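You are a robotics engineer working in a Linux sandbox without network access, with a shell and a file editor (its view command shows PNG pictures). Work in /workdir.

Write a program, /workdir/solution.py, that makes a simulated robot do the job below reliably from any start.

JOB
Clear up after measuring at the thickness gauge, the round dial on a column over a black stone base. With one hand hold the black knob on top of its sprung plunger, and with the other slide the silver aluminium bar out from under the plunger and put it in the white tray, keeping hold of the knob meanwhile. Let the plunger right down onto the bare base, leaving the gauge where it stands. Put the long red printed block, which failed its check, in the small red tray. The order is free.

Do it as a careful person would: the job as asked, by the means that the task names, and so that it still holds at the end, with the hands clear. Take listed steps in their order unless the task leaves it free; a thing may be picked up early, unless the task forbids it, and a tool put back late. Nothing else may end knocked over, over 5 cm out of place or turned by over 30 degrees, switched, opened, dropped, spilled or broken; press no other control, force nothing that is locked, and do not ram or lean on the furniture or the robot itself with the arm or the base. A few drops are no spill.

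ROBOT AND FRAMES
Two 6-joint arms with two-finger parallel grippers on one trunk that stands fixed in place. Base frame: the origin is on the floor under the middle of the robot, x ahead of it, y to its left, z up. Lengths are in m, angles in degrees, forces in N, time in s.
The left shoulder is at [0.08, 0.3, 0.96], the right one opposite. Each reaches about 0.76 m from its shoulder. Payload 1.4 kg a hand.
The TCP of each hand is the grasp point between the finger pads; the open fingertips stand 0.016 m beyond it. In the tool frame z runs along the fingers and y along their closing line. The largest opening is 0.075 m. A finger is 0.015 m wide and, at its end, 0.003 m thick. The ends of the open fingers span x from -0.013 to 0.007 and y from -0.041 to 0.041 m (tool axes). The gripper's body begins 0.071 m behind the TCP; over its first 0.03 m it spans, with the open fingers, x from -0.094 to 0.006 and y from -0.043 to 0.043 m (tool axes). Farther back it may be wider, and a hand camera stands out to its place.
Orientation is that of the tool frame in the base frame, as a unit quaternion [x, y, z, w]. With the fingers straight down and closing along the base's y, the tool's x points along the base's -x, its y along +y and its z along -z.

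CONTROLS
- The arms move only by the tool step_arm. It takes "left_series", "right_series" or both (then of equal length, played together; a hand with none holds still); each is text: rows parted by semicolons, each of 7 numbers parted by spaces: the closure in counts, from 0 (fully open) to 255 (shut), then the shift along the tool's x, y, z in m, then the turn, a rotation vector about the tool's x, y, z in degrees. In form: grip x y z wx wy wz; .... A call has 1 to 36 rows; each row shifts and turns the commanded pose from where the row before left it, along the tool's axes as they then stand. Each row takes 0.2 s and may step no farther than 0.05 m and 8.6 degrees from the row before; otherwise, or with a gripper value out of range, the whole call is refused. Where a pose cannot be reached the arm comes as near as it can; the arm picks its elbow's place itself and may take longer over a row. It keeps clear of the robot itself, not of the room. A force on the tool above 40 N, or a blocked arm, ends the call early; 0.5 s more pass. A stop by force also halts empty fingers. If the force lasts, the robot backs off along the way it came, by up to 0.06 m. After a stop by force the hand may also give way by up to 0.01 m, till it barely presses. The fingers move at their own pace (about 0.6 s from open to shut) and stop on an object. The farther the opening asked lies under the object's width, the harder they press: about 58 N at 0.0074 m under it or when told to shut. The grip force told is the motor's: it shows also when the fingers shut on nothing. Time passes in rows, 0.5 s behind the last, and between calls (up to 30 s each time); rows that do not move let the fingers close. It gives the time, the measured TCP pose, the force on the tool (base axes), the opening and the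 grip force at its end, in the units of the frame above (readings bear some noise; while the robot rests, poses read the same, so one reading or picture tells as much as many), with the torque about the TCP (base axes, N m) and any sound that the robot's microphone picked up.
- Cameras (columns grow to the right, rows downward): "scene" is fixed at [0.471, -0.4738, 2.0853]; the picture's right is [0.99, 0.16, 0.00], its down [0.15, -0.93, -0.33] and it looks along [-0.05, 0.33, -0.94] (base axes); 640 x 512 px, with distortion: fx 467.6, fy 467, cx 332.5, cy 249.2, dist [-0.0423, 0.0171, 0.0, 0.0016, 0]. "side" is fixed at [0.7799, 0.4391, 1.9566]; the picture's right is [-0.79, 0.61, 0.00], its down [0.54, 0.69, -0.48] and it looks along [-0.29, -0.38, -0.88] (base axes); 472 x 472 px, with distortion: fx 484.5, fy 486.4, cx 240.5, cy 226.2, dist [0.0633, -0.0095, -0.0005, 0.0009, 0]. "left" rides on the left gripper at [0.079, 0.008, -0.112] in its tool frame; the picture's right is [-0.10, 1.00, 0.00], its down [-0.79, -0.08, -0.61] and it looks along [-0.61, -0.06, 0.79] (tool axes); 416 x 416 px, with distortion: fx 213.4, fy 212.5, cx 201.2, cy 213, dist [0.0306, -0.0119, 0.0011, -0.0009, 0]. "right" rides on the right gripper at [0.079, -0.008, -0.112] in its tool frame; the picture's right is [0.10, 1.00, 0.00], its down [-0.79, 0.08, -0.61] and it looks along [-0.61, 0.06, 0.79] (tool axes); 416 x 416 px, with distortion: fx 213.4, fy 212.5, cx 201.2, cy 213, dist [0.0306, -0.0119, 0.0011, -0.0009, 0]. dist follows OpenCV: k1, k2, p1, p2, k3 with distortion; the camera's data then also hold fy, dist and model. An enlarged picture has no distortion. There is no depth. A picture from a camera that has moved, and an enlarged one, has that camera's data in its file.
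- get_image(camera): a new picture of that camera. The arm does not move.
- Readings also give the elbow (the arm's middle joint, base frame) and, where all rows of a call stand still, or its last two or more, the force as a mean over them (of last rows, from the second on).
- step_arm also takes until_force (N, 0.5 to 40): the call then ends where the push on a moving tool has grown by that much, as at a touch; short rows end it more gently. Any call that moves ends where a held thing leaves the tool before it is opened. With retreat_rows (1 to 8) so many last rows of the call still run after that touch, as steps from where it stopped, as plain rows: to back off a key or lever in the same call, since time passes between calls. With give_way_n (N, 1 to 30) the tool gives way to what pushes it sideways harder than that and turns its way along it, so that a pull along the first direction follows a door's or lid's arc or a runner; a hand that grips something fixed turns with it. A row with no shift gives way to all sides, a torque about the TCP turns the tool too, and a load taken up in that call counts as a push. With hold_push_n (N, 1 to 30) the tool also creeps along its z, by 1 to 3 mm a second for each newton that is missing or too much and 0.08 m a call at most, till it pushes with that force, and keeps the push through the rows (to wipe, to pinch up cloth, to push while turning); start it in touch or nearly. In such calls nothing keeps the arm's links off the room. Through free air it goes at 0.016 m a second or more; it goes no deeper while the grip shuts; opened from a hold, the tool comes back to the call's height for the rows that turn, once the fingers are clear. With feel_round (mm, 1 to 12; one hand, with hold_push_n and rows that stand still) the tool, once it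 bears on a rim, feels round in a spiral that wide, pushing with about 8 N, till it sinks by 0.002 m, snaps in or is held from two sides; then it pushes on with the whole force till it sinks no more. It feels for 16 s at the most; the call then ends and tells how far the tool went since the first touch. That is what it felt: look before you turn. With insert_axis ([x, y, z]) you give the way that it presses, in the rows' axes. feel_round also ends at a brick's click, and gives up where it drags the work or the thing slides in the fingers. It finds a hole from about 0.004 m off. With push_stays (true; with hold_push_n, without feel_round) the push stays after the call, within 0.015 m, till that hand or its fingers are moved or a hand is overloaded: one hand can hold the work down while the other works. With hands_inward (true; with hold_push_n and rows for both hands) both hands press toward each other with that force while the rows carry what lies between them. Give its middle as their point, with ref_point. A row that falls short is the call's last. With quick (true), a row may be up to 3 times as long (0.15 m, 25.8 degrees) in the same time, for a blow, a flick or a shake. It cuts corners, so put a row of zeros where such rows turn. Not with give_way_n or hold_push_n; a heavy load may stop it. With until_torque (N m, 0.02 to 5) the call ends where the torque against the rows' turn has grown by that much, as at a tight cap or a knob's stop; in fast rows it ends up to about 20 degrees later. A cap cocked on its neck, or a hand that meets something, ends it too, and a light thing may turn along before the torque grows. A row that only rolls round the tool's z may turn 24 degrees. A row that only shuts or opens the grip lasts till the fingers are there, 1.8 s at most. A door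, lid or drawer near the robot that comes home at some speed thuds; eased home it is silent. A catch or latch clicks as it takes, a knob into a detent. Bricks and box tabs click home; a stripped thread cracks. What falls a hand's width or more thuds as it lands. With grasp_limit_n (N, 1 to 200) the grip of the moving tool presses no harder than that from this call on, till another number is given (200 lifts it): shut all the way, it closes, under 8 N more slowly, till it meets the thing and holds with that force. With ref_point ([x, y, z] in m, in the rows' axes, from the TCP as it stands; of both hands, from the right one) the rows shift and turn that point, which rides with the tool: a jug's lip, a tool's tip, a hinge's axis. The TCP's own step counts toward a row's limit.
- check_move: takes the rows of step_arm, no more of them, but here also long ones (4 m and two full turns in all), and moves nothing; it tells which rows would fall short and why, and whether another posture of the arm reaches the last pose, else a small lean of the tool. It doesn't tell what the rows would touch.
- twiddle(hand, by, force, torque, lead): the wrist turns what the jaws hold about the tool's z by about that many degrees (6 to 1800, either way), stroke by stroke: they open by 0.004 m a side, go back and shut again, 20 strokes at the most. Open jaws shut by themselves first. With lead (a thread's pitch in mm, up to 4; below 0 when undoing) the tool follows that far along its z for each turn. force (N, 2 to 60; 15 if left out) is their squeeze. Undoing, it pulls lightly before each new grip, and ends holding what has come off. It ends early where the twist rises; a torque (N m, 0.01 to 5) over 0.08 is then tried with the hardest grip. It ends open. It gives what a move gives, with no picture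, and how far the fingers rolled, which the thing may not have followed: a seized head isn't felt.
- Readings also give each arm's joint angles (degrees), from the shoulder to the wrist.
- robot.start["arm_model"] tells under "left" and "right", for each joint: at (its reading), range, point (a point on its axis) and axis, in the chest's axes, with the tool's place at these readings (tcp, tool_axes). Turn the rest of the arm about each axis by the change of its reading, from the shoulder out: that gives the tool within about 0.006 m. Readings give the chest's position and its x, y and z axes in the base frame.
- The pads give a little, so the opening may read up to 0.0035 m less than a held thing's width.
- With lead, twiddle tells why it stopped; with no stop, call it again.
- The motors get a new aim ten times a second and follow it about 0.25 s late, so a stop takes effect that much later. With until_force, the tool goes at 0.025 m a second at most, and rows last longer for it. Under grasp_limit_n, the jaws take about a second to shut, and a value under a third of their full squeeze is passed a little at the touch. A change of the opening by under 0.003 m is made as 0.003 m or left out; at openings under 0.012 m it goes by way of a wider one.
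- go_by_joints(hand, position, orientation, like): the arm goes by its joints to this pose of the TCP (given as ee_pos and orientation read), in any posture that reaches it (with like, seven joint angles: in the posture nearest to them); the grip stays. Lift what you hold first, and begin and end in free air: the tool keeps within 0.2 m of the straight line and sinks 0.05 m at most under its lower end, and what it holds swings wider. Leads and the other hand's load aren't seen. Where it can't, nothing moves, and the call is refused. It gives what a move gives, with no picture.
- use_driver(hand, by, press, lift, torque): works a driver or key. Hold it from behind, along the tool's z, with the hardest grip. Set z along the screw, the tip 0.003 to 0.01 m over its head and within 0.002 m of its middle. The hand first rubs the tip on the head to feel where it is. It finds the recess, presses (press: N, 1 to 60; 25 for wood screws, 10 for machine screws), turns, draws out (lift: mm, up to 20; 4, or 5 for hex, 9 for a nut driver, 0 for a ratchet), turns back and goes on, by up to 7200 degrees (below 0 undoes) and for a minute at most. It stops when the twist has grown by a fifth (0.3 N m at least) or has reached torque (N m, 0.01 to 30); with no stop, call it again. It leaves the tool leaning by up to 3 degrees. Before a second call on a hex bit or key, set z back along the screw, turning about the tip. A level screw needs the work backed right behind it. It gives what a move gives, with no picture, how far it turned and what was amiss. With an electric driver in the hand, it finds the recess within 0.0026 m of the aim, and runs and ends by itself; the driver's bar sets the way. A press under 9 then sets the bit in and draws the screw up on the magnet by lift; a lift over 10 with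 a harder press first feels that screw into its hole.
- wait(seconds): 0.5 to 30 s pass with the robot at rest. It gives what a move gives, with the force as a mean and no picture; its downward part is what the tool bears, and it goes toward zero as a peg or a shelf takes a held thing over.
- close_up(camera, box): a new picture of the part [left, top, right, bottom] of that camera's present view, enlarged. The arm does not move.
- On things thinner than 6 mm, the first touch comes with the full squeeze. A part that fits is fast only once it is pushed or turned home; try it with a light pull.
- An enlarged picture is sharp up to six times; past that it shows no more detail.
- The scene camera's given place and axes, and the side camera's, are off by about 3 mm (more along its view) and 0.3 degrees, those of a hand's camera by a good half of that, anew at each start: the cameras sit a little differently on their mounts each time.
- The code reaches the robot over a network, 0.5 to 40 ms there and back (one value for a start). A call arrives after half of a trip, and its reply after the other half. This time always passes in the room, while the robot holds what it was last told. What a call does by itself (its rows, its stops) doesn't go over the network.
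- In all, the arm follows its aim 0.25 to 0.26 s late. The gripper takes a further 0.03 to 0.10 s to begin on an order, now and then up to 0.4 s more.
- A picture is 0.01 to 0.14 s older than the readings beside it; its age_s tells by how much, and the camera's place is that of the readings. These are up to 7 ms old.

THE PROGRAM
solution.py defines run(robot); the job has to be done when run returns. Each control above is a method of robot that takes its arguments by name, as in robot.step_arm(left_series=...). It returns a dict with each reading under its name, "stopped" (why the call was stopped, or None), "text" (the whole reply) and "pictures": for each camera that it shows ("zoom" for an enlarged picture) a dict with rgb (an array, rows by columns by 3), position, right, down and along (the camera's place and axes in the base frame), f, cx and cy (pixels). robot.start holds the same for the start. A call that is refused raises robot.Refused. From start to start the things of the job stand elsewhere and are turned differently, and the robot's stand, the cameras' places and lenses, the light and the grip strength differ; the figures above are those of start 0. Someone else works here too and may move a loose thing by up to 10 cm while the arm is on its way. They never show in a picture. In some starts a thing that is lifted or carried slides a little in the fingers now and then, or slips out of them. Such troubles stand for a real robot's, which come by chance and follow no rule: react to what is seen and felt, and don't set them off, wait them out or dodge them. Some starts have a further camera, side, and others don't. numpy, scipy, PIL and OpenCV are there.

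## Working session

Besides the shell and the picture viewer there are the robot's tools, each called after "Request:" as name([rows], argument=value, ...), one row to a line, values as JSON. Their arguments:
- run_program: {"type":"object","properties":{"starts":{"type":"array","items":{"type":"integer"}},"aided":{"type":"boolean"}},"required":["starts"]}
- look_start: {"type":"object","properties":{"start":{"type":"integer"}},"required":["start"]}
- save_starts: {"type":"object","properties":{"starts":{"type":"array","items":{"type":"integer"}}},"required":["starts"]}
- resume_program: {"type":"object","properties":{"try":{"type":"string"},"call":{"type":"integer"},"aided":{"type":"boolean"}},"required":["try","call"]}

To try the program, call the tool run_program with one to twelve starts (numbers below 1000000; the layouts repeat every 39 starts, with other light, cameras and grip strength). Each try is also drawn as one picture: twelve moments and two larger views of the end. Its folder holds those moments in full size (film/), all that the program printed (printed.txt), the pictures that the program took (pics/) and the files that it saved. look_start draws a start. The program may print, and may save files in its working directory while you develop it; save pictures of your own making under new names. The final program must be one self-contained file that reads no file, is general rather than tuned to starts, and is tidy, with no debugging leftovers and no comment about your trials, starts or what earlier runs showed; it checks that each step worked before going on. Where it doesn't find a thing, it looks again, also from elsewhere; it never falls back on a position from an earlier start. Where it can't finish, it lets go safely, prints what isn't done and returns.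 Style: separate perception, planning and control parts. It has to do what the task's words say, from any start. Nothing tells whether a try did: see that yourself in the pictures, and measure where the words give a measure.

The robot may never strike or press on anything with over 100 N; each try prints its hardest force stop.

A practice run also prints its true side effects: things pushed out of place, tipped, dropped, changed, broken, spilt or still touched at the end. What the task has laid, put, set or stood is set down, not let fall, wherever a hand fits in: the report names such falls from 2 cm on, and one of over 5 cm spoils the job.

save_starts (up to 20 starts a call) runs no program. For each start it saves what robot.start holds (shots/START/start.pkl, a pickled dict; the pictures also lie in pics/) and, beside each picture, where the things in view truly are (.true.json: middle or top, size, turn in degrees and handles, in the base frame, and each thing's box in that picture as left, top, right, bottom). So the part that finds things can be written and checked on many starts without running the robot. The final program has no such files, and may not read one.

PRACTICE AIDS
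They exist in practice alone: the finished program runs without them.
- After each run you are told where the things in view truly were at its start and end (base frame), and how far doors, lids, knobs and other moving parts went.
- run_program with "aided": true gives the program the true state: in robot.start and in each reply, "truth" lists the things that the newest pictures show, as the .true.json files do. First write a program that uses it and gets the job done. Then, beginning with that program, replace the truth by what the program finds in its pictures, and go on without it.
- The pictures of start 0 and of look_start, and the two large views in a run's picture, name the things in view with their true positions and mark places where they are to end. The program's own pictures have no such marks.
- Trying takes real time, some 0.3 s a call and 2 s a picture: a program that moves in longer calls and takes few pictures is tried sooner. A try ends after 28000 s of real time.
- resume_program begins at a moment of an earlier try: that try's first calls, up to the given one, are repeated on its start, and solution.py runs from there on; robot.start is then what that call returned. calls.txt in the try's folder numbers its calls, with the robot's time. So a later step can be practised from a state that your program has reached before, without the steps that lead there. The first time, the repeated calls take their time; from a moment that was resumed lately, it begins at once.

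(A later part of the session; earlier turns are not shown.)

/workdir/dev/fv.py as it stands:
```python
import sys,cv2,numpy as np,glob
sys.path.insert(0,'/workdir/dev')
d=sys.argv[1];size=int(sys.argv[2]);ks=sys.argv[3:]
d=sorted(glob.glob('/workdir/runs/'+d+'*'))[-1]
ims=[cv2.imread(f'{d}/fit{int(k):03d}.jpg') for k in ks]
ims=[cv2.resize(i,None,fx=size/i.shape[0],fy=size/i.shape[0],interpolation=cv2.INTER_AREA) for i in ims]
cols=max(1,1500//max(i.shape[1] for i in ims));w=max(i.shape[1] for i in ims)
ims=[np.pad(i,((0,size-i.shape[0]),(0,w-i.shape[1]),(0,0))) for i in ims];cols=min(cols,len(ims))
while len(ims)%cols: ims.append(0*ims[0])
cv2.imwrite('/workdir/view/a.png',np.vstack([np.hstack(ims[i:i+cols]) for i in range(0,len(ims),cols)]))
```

Request:
run_program(starts=[299,300,301,302,307,308], aided=true)

```text
start 299: the program ran to its end; ended at 476 s after 337 calls; force stops 0; side effects: none; picture: runs/017_start299/film.png
truly, at the start (base frame, m): thickness gauge lifting knob middle [0.497, -0.02, 1.087], slid to 0.0195 (shut 0.0, open 0.04); profile offcut middle [0.502, -0.01, 0.91], turned -90.0 degrees; flake tray middle [0.519, 0.282, 0.88], turned 152.0 degrees; rough printed block middle [0.581, -0.22, 0.872], turned -149.0 degrees; red parts tray middle [0.621, -0.398, 0.873], turned -16.0 degrees; thickness gauge middle [0.53, -0.02, 0.975], turned -90.0 degrees; thickness gauge zero button middle [0.48, -0.02, 1.003], slid to -0.0 (shut 0.0, open 0.003); assembly bench prints drawer middle [0.646, -0.47, 0.745], slid to 0.0 (shut 0.0, open 0.33); thickness gauge power switch middle [0.56, -0.02, 1.037], turned to -12.0 degrees (shut -12.0, open 12.0); assembly bench fittings drawer middle [0.646, 0.08, 0.745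], slid to 0.0 (shut 0.0, open 0.33); printed gear middle [0.76, 0.27, 0.869], turned -90.0 degrees; printed knob middle [0.75, -0.17, 0.871], turned -90.0 degrees; ribbon roll middle [0.78, -0.34, 0.881], turned -90.0 degrees; ribbon roll middle [0.78, -0.25, 0.881], turned -90.0 degrees; printed housing middle [0.78, 0.36, 0.869], turned -90.0 degrees; battery cell middle [0.765, -0.46, 0.869], turned -90.0 degrees
truly, at the end (base frame, m): thickness gauge lifting knob middle [0.497, -0.02, 1.067], slid to -0.0 (shut 0.0, open 0.04); profile offcut middle [0.521, 0.284, 0.874], turned 26.0 degrees; flake tray middle [0.519, 0.282, 0.88], turned 152.0 degrees; rough printed block middle [0.63, -0.406, 0.876], turned -104.0 degrees; red parts tray middle [0.628, -0.405, 0.873], turned -14.0 degrees; thickness gauge zero button middle [0.48, -0.02, 1.003], slid to -0.0 (shut 0.0, open 0.003); thickness gauge middle [0.53, -0.02, 0.975], turned -90.0 degrees; thickness gauge power switch middle [0.56, -0.02, 1.037], turned to -12.0 degrees (shut -12.0, open 12.0); assembly bench prints drawer middle [0.646, -0.47, 0.745], slid to 0.0 (shut 0.0, open 0.33); printed gear middle [0.76, 0.27, 0.869], turned -90.0 degrees
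truly, parts that move: thickness gauge lifting knob slides from 0 (shut) to 40 (open) mm: 19.5 at the start, -0 to 34.2 on the way, -0 at the end; thickness gauge zero button slides from 0 (shut) to 3 (open) mm: -0 at the start, -0 to -0 on the way, -0 at the end; assembly bench prints drawer slides from 0 (shut) to 330 (open) mm: 0 at the start, 0 to 0 on the way, 0 at the end; thickness gauge power switch turns from -12 (shut) to 12 (open) degrees: -12 at the start, -12 to -12 on the way, -12 at the end; assembly bench fittings drawer slides from 0 (shut) to 330 (open) mm: 0 at the start, 0 to 0 on the way, 0 at the end; tag printer power switch turns from -12 (shut) to 12 (open) degrees: -12 at the start, -12 to -12 on the way, -12 at the end; cell tester cradle spring contact slides from 0 (shut) to 5 (open) mm: -0 at the start, -0 to -0 on the way, -0 at the end; second printed roller bearing slides from 0 (shut) to 6 (open) mm: 0 at the start, 0 to 0 on the way, 0 at the end
  21.2 the block is not where it was
 126.4 something is in the way of the right hand
 135.1 the block is not where it was
 229.2 injected drop of block
 371.4 injected drop of bar

start 300: the program ran to its end; ended at 307 s after 223 calls; force stops 0; side effects: none; picture: runs/017_start300/film.png
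truly, at the start (base frame, m): thickness gauge lifting knob middle [0.547, 0.03, 1.087], slid to 0.0195 (shut 0.0, open 0.04); profile offcut middle [0.552, 0.04, 0.91], turned -90.0 degrees; flake tray middle [0.616, 0.287, 0.88], turned 130.0 degrees; rough printed block middle [0.591, -0.23, 0.872], turned -77.0 degrees; red parts tray middle [0.672, -0.434, 0.873], turned 124.0 degrees; thickness gauge zero button middle [0.53, 0.03, 1.003], slid to -0.0 (shut 0.0, open 0.003); thickness gauge middle [0.58, 0.03, 0.975], turned -90.0 degrees; assembly bench prints drawer middle [0.696, -0.42, 0.745], slid to 0.0 (shut 0.0, open 0.33); assembly bench fittings drawer middle [0.696, 0.13, 0.745], slid to 0.0 (shut 0.0, open 0.33); thickness gauge power switch middle [0.61, 0.03, 1.037], turned to -12.0 degrees (shut -12.0, open 12.0); printed gear middle [0.81, 0.32, 0.869], turned -90.0 degrees; battery cell middle [0.815, -0.41, 0.869], turned -90.0 degrees; ribbon roll middle [0.83, -0.29, 0.881], turned -90.0 degrees; printed knob middle [0.8, -0.12, 0.871], turned -90.0 degrees; ribbon roll middle [0.83, -0.2, 0.881], turned -90.0 degrees; printed housing middle [0.83, 0.41, 0.869], turned -90.0 degrees
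truly, at the end (base frame, m): thickness gauge lifting knob middle [0.547, 0.03, 1.067], slid to -0.0 (shut 0.0, open 0.04); profile offcut middle [0.616, 0.288, 0.874], turned 5.0 degrees; flake tray middle [0.616, 0.287, 0.88], turned 130.0 degrees; rough printed block middle [0.673, -0.438, 0.876], turned -132.0 degrees; red parts tray middle [0.675, -0.436, 0.873], turned 137.0 degrees; thickness gauge zero button middle [0.53, 0.03, 1.003], slid to -0.0 (shut 0.0, open 0.003); thickness gauge middle [0.58, 0.03, 0.975], turned -90.0 degrees; thickness gauge power switch middle [0.61, 0.03, 1.037], turned to -12.0 degrees (shut -12.0, open 12.0)
truly, parts that move: thickness gauge lifting knob slides from 0 (shut) to 40 (open) mm: 19.5 at the start, -0 to 33.3 on the way, -0 at the end; thickness gauge zero button slides from 0 (shut) to 3 (open) mm: -0 at the start, -0 to -0 on the way, -0 at the end; assembly bench prints drawer slides from 0 (shut) to 330 (open) mm: 0 at the start, 0 to 0 on the way, 0 at the end; assembly bench fittings drawer slides from 0 (shut) to 330 (open) mm: 0 at the start, 0 to 0 on the way, 0 at the end; thickness gauge power switch turns from -12 (shut) to 12 (open) degrees: -12 at the start, -12 to -12 on the way, -12 at the end; cell tester cradle spring contact slides from 0 (shut) to 5 (open) mm: -0 at the start, -0 to -0 on the way, -0 at the end; second printed roller bearing slides from 0 (shut) to 6 (open) mm: 0 at the start, 0 to 0 on the way, 0 at the end; first printed roller bearing slides from 0 (shut) to 6 (open) mm: 0 at the start, 0 to 0 on the way, 0 at the end
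  37.1 injected drop of block
 223.7 injected drop of bar

start 301: the program ran to its end; ended at 242 s after 170 calls; force stops 0; side effects: none; picture: runs/017_start301/film.png
truly, at the start (base frame, m): thickness gauge lifting knob middle [0.497, -0.02, 1.087], slid to 0.0195 (shut 0.0, open 0.04); profile offcut middle [0.502, -0.01, 0.91], turned -90.0 degrees; flake tray middle [0.579, 0.306, 0.88], turned -98.0 degrees; rough printed block middle [0.549, -0.224, 0.872], turned -166.0 degrees; red parts tray middle [0.611, -0.419, 0.873], turned -96.0 degrees; thickness gauge middle [0.53, -0.02, 0.975], turned -90.0 degrees; thickness gauge zero button middle [0.48, -0.02, 1.003], slid to -0.0 (shut 0.0, open 0.003); assembly bench prints drawer middle [0.646, -0.47, 0.745], slid to 0.0 (shut 0.0, open 0.33); thickness gauge power switch middle [0.56, -0.02, 1.037], turned to -12.0 degrees (shut -12.0, open 12.0); assembly bench fittings drawer middle [0.646, 0.08, 0.745], slid to 0.0 (shut 0.0, open 0.33); printed gear middle [0.76, 0.27, 0.869], turned -90.0 degrees; printed knob middle [0.75, -0.17, 0.871], turned -90.0 degrees; ribbon roll middle [0.78, -0.34, 0.881], turned -90.0 degrees; ribbon roll middle [0.78, -0.25, 0.881], turned -90.0 degrees; printed housing middle [0.78, 0.36, 0.869], turned -90.0 degrees; battery cell middle [0.765, -0.46, 0.869], turned -90.0 degrees
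truly, at the end (base frame, m): thickness gauge lifting knob middle [0.497, -0.02, 1.067], slid to -0.0 (shut 0.0, open 0.04); profile offcut middle [0.582, 0.308, 0.874], turned 29.0 degrees; flake tray middle [0.579, 0.306, 0.88], turned -98.0 degrees; rough printed block middle [0.619, -0.425, 0.876], turned 178.0 degrees; red parts tray middle [0.615, -0.425, 0.873], turned -93.0 degrees; thickness gauge zero button middle [0.481, -0.02, 1.003], slid to -0.0 (shut 0.0, open 0.003); thickness gauge middle [0.53, -0.02, 0.975], turned -90.0 degrees; thickness gauge power switch middle [0.56, -0.02, 1.037], turned to -12.0 degrees (shut -12.0, open 12.0); assembly bench prints drawer middle [0.646, -0.47, 0.745], slid to 0.0 (shut 0.0, open 0.33); printed gear middle [0.76, 0.27, 0.869], turned -90.0 degrees
truly, parts that move: thickness gauge lifting knob slides from 0 (shut) to 40 (open) mm: 19.5 at the start, -0 to 29.3 on the way, -0 at the end; thickness gauge zero button slides from 0 (shut) to 3 (open) mm: -0 at the start, -0 to -0 on the way, -0 at the end; assembly bench prints drawer slides from 0 (shut) to 330 (open) mm: 0 at the start, 0 to 0 on the way, 0 at the end; thickness gauge power switch turns from -12 (shut) to 12 (open) degrees: -12 at the start, -12 to -12 on the way, -12 at the end; assembly bench fittings drawer slides from 0 (shut) to 330 (open) mm: 0 at the start, 0 to 0 on the way, 0 at the end; cell tester cradle spring contact slides from 0 (shut) to 5 (open) mm: -0 at the start, -0 to -0 on the way, -0 at the end; second printed roller bearing slides from 0 (shut) to 6 (open) mm: 0 at the start, 0 to 0 on the way, 0 at the end; first printed roller bearing slides from 0 (shut) to 6 (open) mm: 0 at the start, 0 to 0 on the way, 0 at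 the end
  37.1 injected drop of block
  84.7 the block is not squarely between the fingers
 164.3 injected drop of bar

start 302: the program ran to its end; ended at 322 s after 243 calls; force stops 0; side effects: rough block tipped; picture: runs/017_start302/film.png
truly, at the start (base frame, m): thickness gauge lifting knob middle [0.497, 0.08, 1.087], slid to 0.0195 (shut 0.0, open 0.04); profile offcut middle [0.502, 0.09, 0.91], turned -90.0 degrees; flake tray middle [0.659, 0.249, 0.88], turned -61.0 degrees; rough printed block middle [0.57, -0.141, 0.872], turned -102.0 degrees; red parts tray middle [0.607, -0.349, 0.873], turned 172.0 degrees; thickness gauge middle [0.53, 0.08, 0.975], turned -90.0 degrees; assembly bench prints drawer middle [0.646, -0.37, 0.745], slid to 0.0 (shut 0.0, open 0.33); assembly bench fittings drawer middle [0.646, 0.18, 0.745], slid to 0.0 (shut 0.0, open 0.33); thickness gauge power switch middle [0.56, 0.08, 1.037], turned to -12.0 degrees (shut -12.0, open 12.0); printed gear middle [0.76, 0.37, 0.869], turned -90.0 degrees; battery cell middle [0.765, -0.36, 0.869], turned -90.0 degrees; ribbon roll middle [0.78, -0.24, 0.881], turned -90.0 degrees; printed bracket middle [0.75, 0.12, 0.877], turned -90.0 degrees; first printed roller bearing middle [0.79, 0.28, 0.879], slid to 0.0 (shut 0.0, open 0.006); printed roller middle [0.79, 0.28, 0.868], turned -90.0 degrees; second printed roller bearing middle [0.78, 0.19, 0.879], slid to 0.0 (shut 0.0, open 0.006)
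truly, at the end (base frame, m): thickness gauge lifting knob middle [0.497, 0.08, 1.067], slid to -0.0 (shut 0.0, open 0.04); profile offcut middle [0.631, 0.3, 0.874], turned -6.0 degrees; flake tray middle [0.63, 0.3, 0.88], turned -60.0 degrees; rough printed block middle [0.607, -0.348, 0.876], turned 83.0 degrees; red parts tray middle [0.607, -0.351, 0.873], turned 173.0 degrees; thickness gauge zero button middle [0.48, 0.08, 1.003], slid to -0.0 (shut 0.0, open 0.003); thickness gauge middle [0.53, 0.08, 0.975], turned -90.0 degrees; thickness gauge power switch middle [0.56, 0.08, 1.037], turned to -12.0 degrees (shut -12.0, open 12.0); assembly bench prints drawer middle [0.646, -0.37, 0.745], slid to 0.0 (shut 0.0, open 0.33); assembly bench fittings drawer middle [0.646, 0.18, 0.745], slid to 0.0 (shut 0.0, open 0.33)
truly, parts that move: thickness gauge lifting knob slides from 0 (shut) to 40 (open) mm: 19.5 at the start, -0 to 35.1 on the way, -0 at the end; assembly bench prints drawer slides from 0 (shut) to 330 (open) mm: 0 at the start, 0 to 0 on the way, 0 at the end; assembly bench fittings drawer slides from 0 (shut) to 330 (open) mm: 0 at the start, 0 to 0 on the way, 0 at the end; thickness gauge power switch turns from -12 (shut) to 12 (open) degrees: -12 at the start, -12 to -12 on the way, -12 at the end; first printed roller bearing slides from 0 (shut) to 6 (open) mm: 0 at the start, 0 to 0 on the way, 0 at the end; second printed roller bearing slides from 0 (shut) to 6 (open) mm: 0 at the start, 0 to 0 on the way, 0 at the end; thickness gauge zero button slides from 0 (shut) to 3 (open) mm: -0 at the start, -0 to -0 on the way, -0 at the end; cell tester cradle spring contact slides from 0 (shut) to 5 (open) mm: -0 at the start, -0 to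 -0 on the way, -0 at the end
  34.7 injected drop of block
 191.8 injected drop of bar
 244.5 the white tray is not where it was
 258.7 the white tray is not where it was
 275.9 the white tray is not where it was

start 307: the program ran to its end; ended at 402 s after 278 calls; force stops 0; side effects: none; picture: runs/017_start307/film.png
truly, at the start (base frame, m): thickness gauge lifting knob middle [0.497, -0.02, 1.087], slid to 0.0195 (shut 0.0, open 0.04); profile offcut middle [0.502, -0.01, 0.91], turned -90.0 degrees; flake tray middle [0.62, 0.276, 0.88], turned 12.0 degrees; rough printed block middle [0.612, -0.182, 0.872], turned 164.0 degrees; red parts tray middle [0.617, -0.382, 0.873], turned -120.0 degrees; thickness gauge middle [0.53, -0.02, 0.975], turned -90.0 degrees; thickness gauge zero button middle [0.48, -0.02, 1.003], slid to -0.0 (shut 0.0, open 0.003); assembly bench prints drawer middle [0.646, -0.47, 0.745], slid to 0.0 (shut 0.0, open 0.33); thickness gauge power switch middle [0.56, -0.02, 1.037], turned to -12.0 degrees (shut -12.0, open 12.0); assembly bench fittings drawer middle [0.646, 0.08, 0.745], slid to 0.0 (shut 0.0, open 0.33); printed gear middle [0.76, 0.27, 0.869], turned -90.0 degrees; printed knob middle [0.75, -0.17, 0.871], turned -90.0 degrees; ribbon roll middle [0.78, -0.34, 0.881], turned -90.0 degrees; ribbon roll middle [0.78, -0.25, 0.881], turned -90.0 degrees; printed housing middle [0.78, 0.36, 0.869], turned -90.0 degrees; battery cell middle [0.765, -0.46, 0.869], turned -90.0 degrees
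truly, at the end (base frame, m): thickness gauge lifting knob middle [0.497, -0.02, 1.067], slid to -0.0 (shut 0.0, open 0.04); profile offcut middle [0.619, 0.276, 0.874], turned -39.0 degrees; flake tray middle [0.62, 0.276, 0.88], turned 12.0 degrees; rough printed block middle [0.617, -0.381, 0.876], turned 151.0 degrees; red parts tray middle [0.616, -0.382, 0.873], turned -121.0 degrees; thickness gauge zero button middle [0.48, -0.02, 1.003], slid to -0.0 (shut 0.0, open 0.003); thickness gauge middle [0.53, -0.02, 0.975], turned -90.0 degrees; thickness gauge power switch middle [0.56, -0.02, 1.037], turned to -12.0 degrees (shut -12.0, open 12.0); assembly bench prints drawer middle [0.646, -0.47, 0.745], slid to 0.0 (shut 0.0, open 0.33); printed gear middle [0.76, 0.27, 0.869], turned -90.0 degrees
truly, parts that move: thickness gauge lifting knob slides from 0 (shut) to 40 (open) mm: 19.5 at the start, -0 to 33.4 on the way, -0 at the end; thickness gauge zero button slides from 0 (shut) to 3 (open) mm: -0 at the start, -0 to -0 on the way, -0 at the end; assembly bench prints drawer slides from 0 (shut) to 330 (open) mm: 0 at the start, 0 to 0 on the way, 0 at the end; thickness gauge power switch turns from -12 (shut) to 12 (open) degrees: -12 at the start, -12 to -12 on the way, -12 at the end; assembly bench fittings drawer slides from 0 (shut) to 330 (open) mm: 0 at the start, 0 to 0 on the way, 0 at the end; cell tester cradle spring contact slides from 0 (shut) to 5 (open) mm: -0 at the start, -0 to -0 on the way, -0 at the end; second printed roller bearing slides from 0 (shut) to 6 (open) mm: 0 at the start, 0 to 0 on the way, 0 at the end; first printed roller bearing slides from 0 (shut) to 6 (open) mm: 0 at the start, 0 to 0 on the way, 0 at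 the end
  35.5 the right arm was stopped: stopped in row 6 (right hand): the held thing left the tool; th
  82.8 the right arm was stopped: stopped in row 1 (right hand): the held thing left the tool; th
 194.2 injected drop of bar
 229.9 the left arm was stopped: stopped in row 7 (left hand): the held thing left the tool; the 
 266.4 the left arm was stopped: stopped in row 7 (left hand): the held thing left the tool; the 
 313.5 the left arm was stopped: stopped in row 7 (left hand): the held thing left the tool; the

start 308: the program ran to its end; ended at 228 s after 161 calls; force stops 0; side effects: none; picture: runs/017_start308/film.png
truly, at the start (base frame, m): thickness gauge lifting knob middle [0.547, 0.08, 1.087], slid to 0.0195 (shut 0.0, open 0.04); profile offcut middle [0.552, 0.09, 0.91], turned -90.0 degrees; flake tray middle [0.55, 0.235, 0.88], turned 7.0 degrees; rough printed block middle [0.545, -0.209, 0.872], turned -153.0 degrees; red parts tray middle [0.61, -0.419, 0.873], turned -89.0 degrees; thickness gauge zero button middle [0.53, 0.08, 1.003], slid to -0.0 (shut 0.0, open 0.003); thickness gauge middle [0.58, 0.08, 0.975], turned -90.0 degrees; assembly bench prints drawer middle [0.696, -0.37, 0.745], slid to 0.0 (shut 0.0, open 0.33); thickness gauge power switch middle [0.61, 0.08, 1.037], turned to -12.0 degrees (shut -12.0, open 12.0); assembly bench fittings drawer middle [0.696, 0.18, 0.745], slid to 0.0 (shut 0.0, open 0.33); printed gear middle [0.81, 0.37, 0.869], turned -90.0 degrees; battery cell middle [0.815, -0.36, 0.869], turned -90.0 degrees; ribbon roll middle [0.83, -0.24, 0.881], turned -90.0 degrees; printed bracket middle [0.8, 0.12, 0.877], turned -90.0 degrees; first printed roller bearing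 middle [0.84, 0.28, 0.879], slid to 0.0 (shut 0.0, open 0.006); printed roller middle [0.84, 0.28, 0.868], turned -90.0 degrees
truly, at the end (base frame, m): thickness gauge lifting knob middle [0.547, 0.08, 1.067], slid to -0.0 (shut 0.0, open 0.04); profile offcut middle [0.539, 0.241, 0.874], turned -46.0 degrees; flake tray middle [0.548, 0.236, 0.88], turned 7.0 degrees; rough printed block middle [0.613, -0.418, 0.876], turned -177.0 degrees; red parts tray middle [0.611, -0.417, 0.873], turned -89.0 degrees; thickness gauge zero button middle [0.53, 0.08, 1.003], slid to -0.0 (shut 0.0, open 0.003); thickness gauge middle [0.58, 0.08, 0.975], turned -90.0 degrees; thickness gauge power switch middle [0.61, 0.08, 1.037], turned to -12.0 degrees (shut -12.0, open 12.0)
truly, parts that move: thickness gauge lifting knob slides from 0 (shut) to 40 (open) mm: 19.5 at the start, -0 to 32.5 on the way, -0 at the end; thickness gauge zero button slides from 0 (shut) to 3 (open) mm: -0 at the start, -0 to -0 on the way, -0 at the end; assembly bench prints drawer slides from 0 (shut) to 330 (open) mm: 0 at the start, 0 to 0 on the way, 0 at the end; thickness gauge power switch turns from -12 (shut) to 12 (open) degrees: -12 at the start, -12 to -12 on the way, -12 at the end; assembly bench fittings drawer slides from 0 (shut) to 330 (open) mm: 0 at the start, 0 to 0 on the way, 0 at the end; first printed roller bearing slides from 0 (shut) to 6 (open) mm: 0 at the start, 0 to 0 on the way, 0 at the end; second printed roller bearing slides from 0 (shut) to 6 (open) mm: 0 at the start, 0 to 0 on the way, 0 at the end; third printed roller bearing slides from 0 (shut) to 6 (open) mm: 0 at the start, 0 to 0 on the way, 0 at the end
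  36.1 injected drop of block
 181.7 injected drop of bar
```

```bash
cd /workdir/dev; f(){ awk -v a=$2 -v b=$3 '$1+0>=a && $1+0<=b' ../runs/017_start$1/log.txt | grep -E "$4" | cut -c1-$5; }; f 307 20 400 "plan choose|grip|round|SETB|lay|stop_over|load  " 105 | grep -v "^$" | head -60; echo; f 299 20 229 "plan|grip|round|SETB|lay|stop_over|slide|park" 100
```

```text
  30.6    grip r (40,) 69.1 35.7
  32.5 lay r red tray
  35.5 SETBACK the right arm was stopped: stopped in row 6 (right hand): the held thing left the tool; th
  40.1   round#13 0.021 True 0.90/219 [ 0.626 -0.224  0.872] tilt 0
  40.1    plan choose_grasp w70 o75 hp[-90.  50.] x0
  67.5    plan choose_grasp w70 o75 hp[-90.  50.] x0
  79.8    grip r (40,) 69.1 35.6
  81.8 lay r red tray
  82.8 SETBACK the right arm was stopped: stopped in row 1 (right hand): the held thing left the tool; th
  89.2   round#21 0.021 True 0.90/229 [ 0.623 -0.224  0.871] tilt 1
  89.2    plan choose_grasp w70 o75 hp[-90.  50.] x0
  94.7    plan choose_grasp w70 o75 hp[-90.  50.] x0
 104.6    grip r (40,) 69.1 36.6
 106.5 lay r red tray
 124.9   round#33 0.021 True 0.90/79 [ 0.621 -0.38   0.876] tilt 0
 149.3    grip r (20,) 21.3 16.5
 172.4    grip l (40,) 19.2 35.5
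 186.2    grip l (40,) 19.2 35.5
 194.2 SETBACK injected drop of bar
 200.2   round#47 0.021 True 0.84/554 [0.502 0.078 0.894] tilt 24
 200.2    plan choose_grasp w20 o46 hp[180.  55.] x0
 212.2    plan choose_grasp w20 o46 hp[180.  55.] x0
 227.6    grip l (40,) 19.2 37.1
 229.9 SETBACK the left arm was stopped: stopped in row 7 (left hand): the held thing left the tool; the 
 238.0   round#54 0.021 True 0.84/568 [0.497 0.079 0.895] tilt 24
 238.0    plan choose_grasp w20 o46 hp[180.  55.] x0
 249.2    plan choose_grasp w20 o46 hp[180.  55.] x0
 264.2    grip l (40,) 19.4 36.3
 266.4 SETBACK the left arm was stopped: stopped in row 7 (left hand): the held thing left the tool; the 
 272.8   round#61 0.021 True 0.76/510 [0.491 0.081 0.895] tilt 24
 272.8    plan choose_grasp w20 o46 hp[180.  55.] x0
 293.2    plan choose_grasp w20 o46 hp[180.  55.] x0
 311.0    grip l (40,) 19.2 35.7
 313.5 SETBACK the left arm was stopped: stopped in row 7 (left hand): the held thing left the tool; the 
 320.3   round#69 0.021 True 0.81/537 [0.487 0.088 0.895] tilt 22
 320.3    plan choose_grasp w20 o46 hp[180.  55.] x0
 344.6    plan choose_grasp w20 o46 hp[180.  55.] x0
 364.9    grip l (40,) 19.2 36.7
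 367.0 lay l white tray
 384.4   round#78 0.021 True 0.87/516 [0.623 0.279 0.874] tilt 1

  21.2 SETBACK the block is not where it was
  25.2   round none
  25.2   round#11 0.054 False 0.30/136 [ 0.62  -0.276  0.873] tilt 0
  25.2    plan choose_grasp w40 o66 hp[ 0. 45.] x-19
  67.6    plan choose_grasp w40 o66 hp[ 0. 45.] x-19
 126.4 SETBACK something is in the way of the right hand
 128.4    plan choose_grasp w40 o66 hp[ 0. 40.] x-19
 135.1 SETBACK the block is not where it was
 141.2   round none
 141.2   round#26 0.054 False 0.34/274 [ 0.57  -0.29   0.872] tilt 0
 189.9 park r 
 202.5    plan choose_grasp w40 o66 hp[ 0. 40.] x-19
 209.8    plan choose_grasp w40 o66 hp[ 0. 40.] x-19
 223.3    grip r (40,) 39.4 39.9
 225.2 lay r red tray
```

```bash
cd /workdir/dev; python fv.py 017_start307 400 47 52 53; awk '$1+0>=212 && $1+0<=232' ../runs/017_start307/log.txt | cut -c1-170; grep -n "" ../runs/017_start307/calls.txt | awk -F'[ :]+' '{print}' | grep -n "left the\|22[5-9]\.\|23[01]\." | cut -c1-260 | head; awk '$1+0>=25 && $1+0<=136' ../runs/017_start299/log.txt | grep -v "examine" | cut -c1-150
```

```text
 212.2   look#49 l gauge,bar 2 [0.63 0.76] [324 275] corr [1.5 0.6 0.6] [ 0.7 -0.7  0.2] own [ 0.3  0.7  0.   0.2 -0.1  0.1 -0.   0.1 -0.4]
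 212.2   examine#50 side white tray 0.69 [0.616 0.276 0.88 ] -78 [0.69]
 212.2    plan choose_grasp w20 o46 hp[180.  55.] x0
 212.2 reach_down l gauge,bar
 218.7    open l ['46.0'] 45.6 0.0
 220.2   look#51 l gauge,bar 2 [0.61 0.77] [288 445] corr [ 0.5  1.8 -0.7] [0.1 0.3 0. ] own [ 0.1 -0.   0.2 -0.2 -0.2  0.1 -0.2 -0.3  0.2]
 220.2 align l gauge,bar
 222.5    settle l 2 [-1.2 -3.8 -2.4] -> [-0.3 -0.7  2.2] 1.0
 222.5   look#52 l gauge,bar 2 [0.57 0.73] [300 463] corr [0.3 0.3 0. ] [ 0.  0. -0.] own [ 0.1  0.1  0.1 -0.4 -0.2  0.1 -0.  -0.   0.1]
 222.5 descend l 
 223.9    creep l 1 len 7 off [0.9] F [6.9, 0.7, 0.2]
 224.8    creep l 1 len 8 off [0.3] F [5.5, -0.6, 1.4]
 225.7    creep l 1 len 8 off [0.8] F [1.3, 0.8, 1.0]
 225.7 take l bar
 227.6    grip l (40,) 19.2 37.1
 229.9   !! stopped in row 7 (left hand): the held thing left the tool; the commanded pose is now the measured one ['stopped: stopped in row 7 (left hand): the held thing
 229.9 SETBACK the left arm was stopped: stopped in row 7 (left hand): the held thing left the tool; the commanded pose is now the measured one
 229.9 recover l 
 231.0    open l ['25.0'] 25.1 0.0
172:172:172 225.7 s step_arm
173:173:173 227.6 s step_arm
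174:174:174 229.9 s step_arm
175:175:175 231.0 s step_arm
  25.2   round none
  25.2   round#11 0.054 False 0.30/136 [ 0.62  -0.276  0.873] tilt 0
  25.2 locate r block
  25.2 pick r block,red tray
  25.2 locate r red tray
  25.2    plan choose_grasp w40 o66 hp[ 0. 45.] x-19
  65.3    open r [] 74.9 0.0
  65.3 view r block
  67.6   look#15 r block 1 [0.62] [185] corr [-15.8  -2.7  -8.9] [ 3.1 -3.4  2.5] own [ 0.8  0.3 -0.3]
  67.6    plan choose_grasp w40 o66 hp[ 0. 45.] x-19
  67.6 reach_down r block
  69.8    open r ['66.0'] 65.9 0.0
  72.2   look#17 r block 1 [0.67] [273] corr [-2.  -4.9 13.6] [ 0.8 -1.6  0. ] own [ 0.9  0.7 -0.1]
  72.2 align r block
  76.2    creep r 4 len 24 off [0.2 1.6 1.3 1.6] F [-7.3, -0.3, -0.4]
  83.7    settle r 8 [-0.4  0.7 -5. ] -> [-1.1 -0.1 -4. ] 1.7
  83.7   look#18 r block 1 [0.67] [301] corr [1.5 1.5 0.2] [0.1 0.3 1. ] own [-0.4 -0.3 -0.6]
  91.7    settle r 8 [-3.  -1.7 -4.2] -> [-2.3 -1.4 -2.7] 1.2
  91.7   look#19 r block 1 [0.66] [314] corr [0.9 0.4 0.8] [ 0.1 -0.1  0.2] own [-0.4 -0.1 -0.2]
  99.3    settle r 8 [-3.6 -1.9 -3.5] -> [-3.5 -0.4 -3.4] 1.5
  99.3   look#20 r block 1 [0.67] [306] corr [ 0.1  1.2 -0.7] [0.1 0.2 0.2] own [-0.3 -0.4 -0.3]
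 107.0    settle r 8 [-4.  -1.9 -2.7] -> [-4.3 -0.4 -2.5] 1.7
 107.0   look#21 r block 1 [0.66] [311] corr [ 0.   1.5 -0.1] [0.  0.  0.2] own [-0.1 -0.6 -0.2]
 114.6    settle r 8 [-4.5 -2.4 -2.5] -> [-4.7 -1.  -2.5] 2.0
 114.6   look#22 r block 1 [0.66] [308] corr [-0.3  1.1 -0.4] [-0.   0.2  0.2] own [-0.2 -0.4 -0.3]
 122.2    settle r 8 [-4.6 -2.5 -2.1] -> [-4.3 -1.3 -2.2] 2.1
 122.2   look#23 r block 1 [0.66] [305] corr [ 0.1  0.9 -1.1] [-0.1  0.2  0.1] own [-0.5 -0.4 -0.2]
 122.2 descend r 
 124.3    settle r 1 [-1.4 -0.4 -5.4] -> [-1.5 -0.2 -5.6] 1.9
 124.3    creep r 2 len 6 off [0.3 0.5] F [-0.7, 1.0, 9.6]
 126.4 SETBACK something is in the way of the right hand
 126.4 recover l 
 126.4 recover r 
 128.4 put r block,red tray
 128.4 trace r block
 128.4 locate r block
 128.4 pick r block,red tray
 128.4 locate r red tray
 128.4    plan choose_grasp w40 o66 hp[ 0. 40.] x-19
 130.2    open r [] 74.9 0.0
 130.2 view r block
 132.3   look#24 r block 0 [0.3] [279] corr [0. 0. 0.] [0. 0. 0.] own [-0.5 -1.3  0.8]
 135.1   look#25 r block 0 [0.32] [283] corr [0. 0. 0.] [0. 0. 0.] own [-0.6 -1.2  0.4]
 135.1 SETBACK the block is not where it was
 135.1 recover l 
 135.1 recover r 
```

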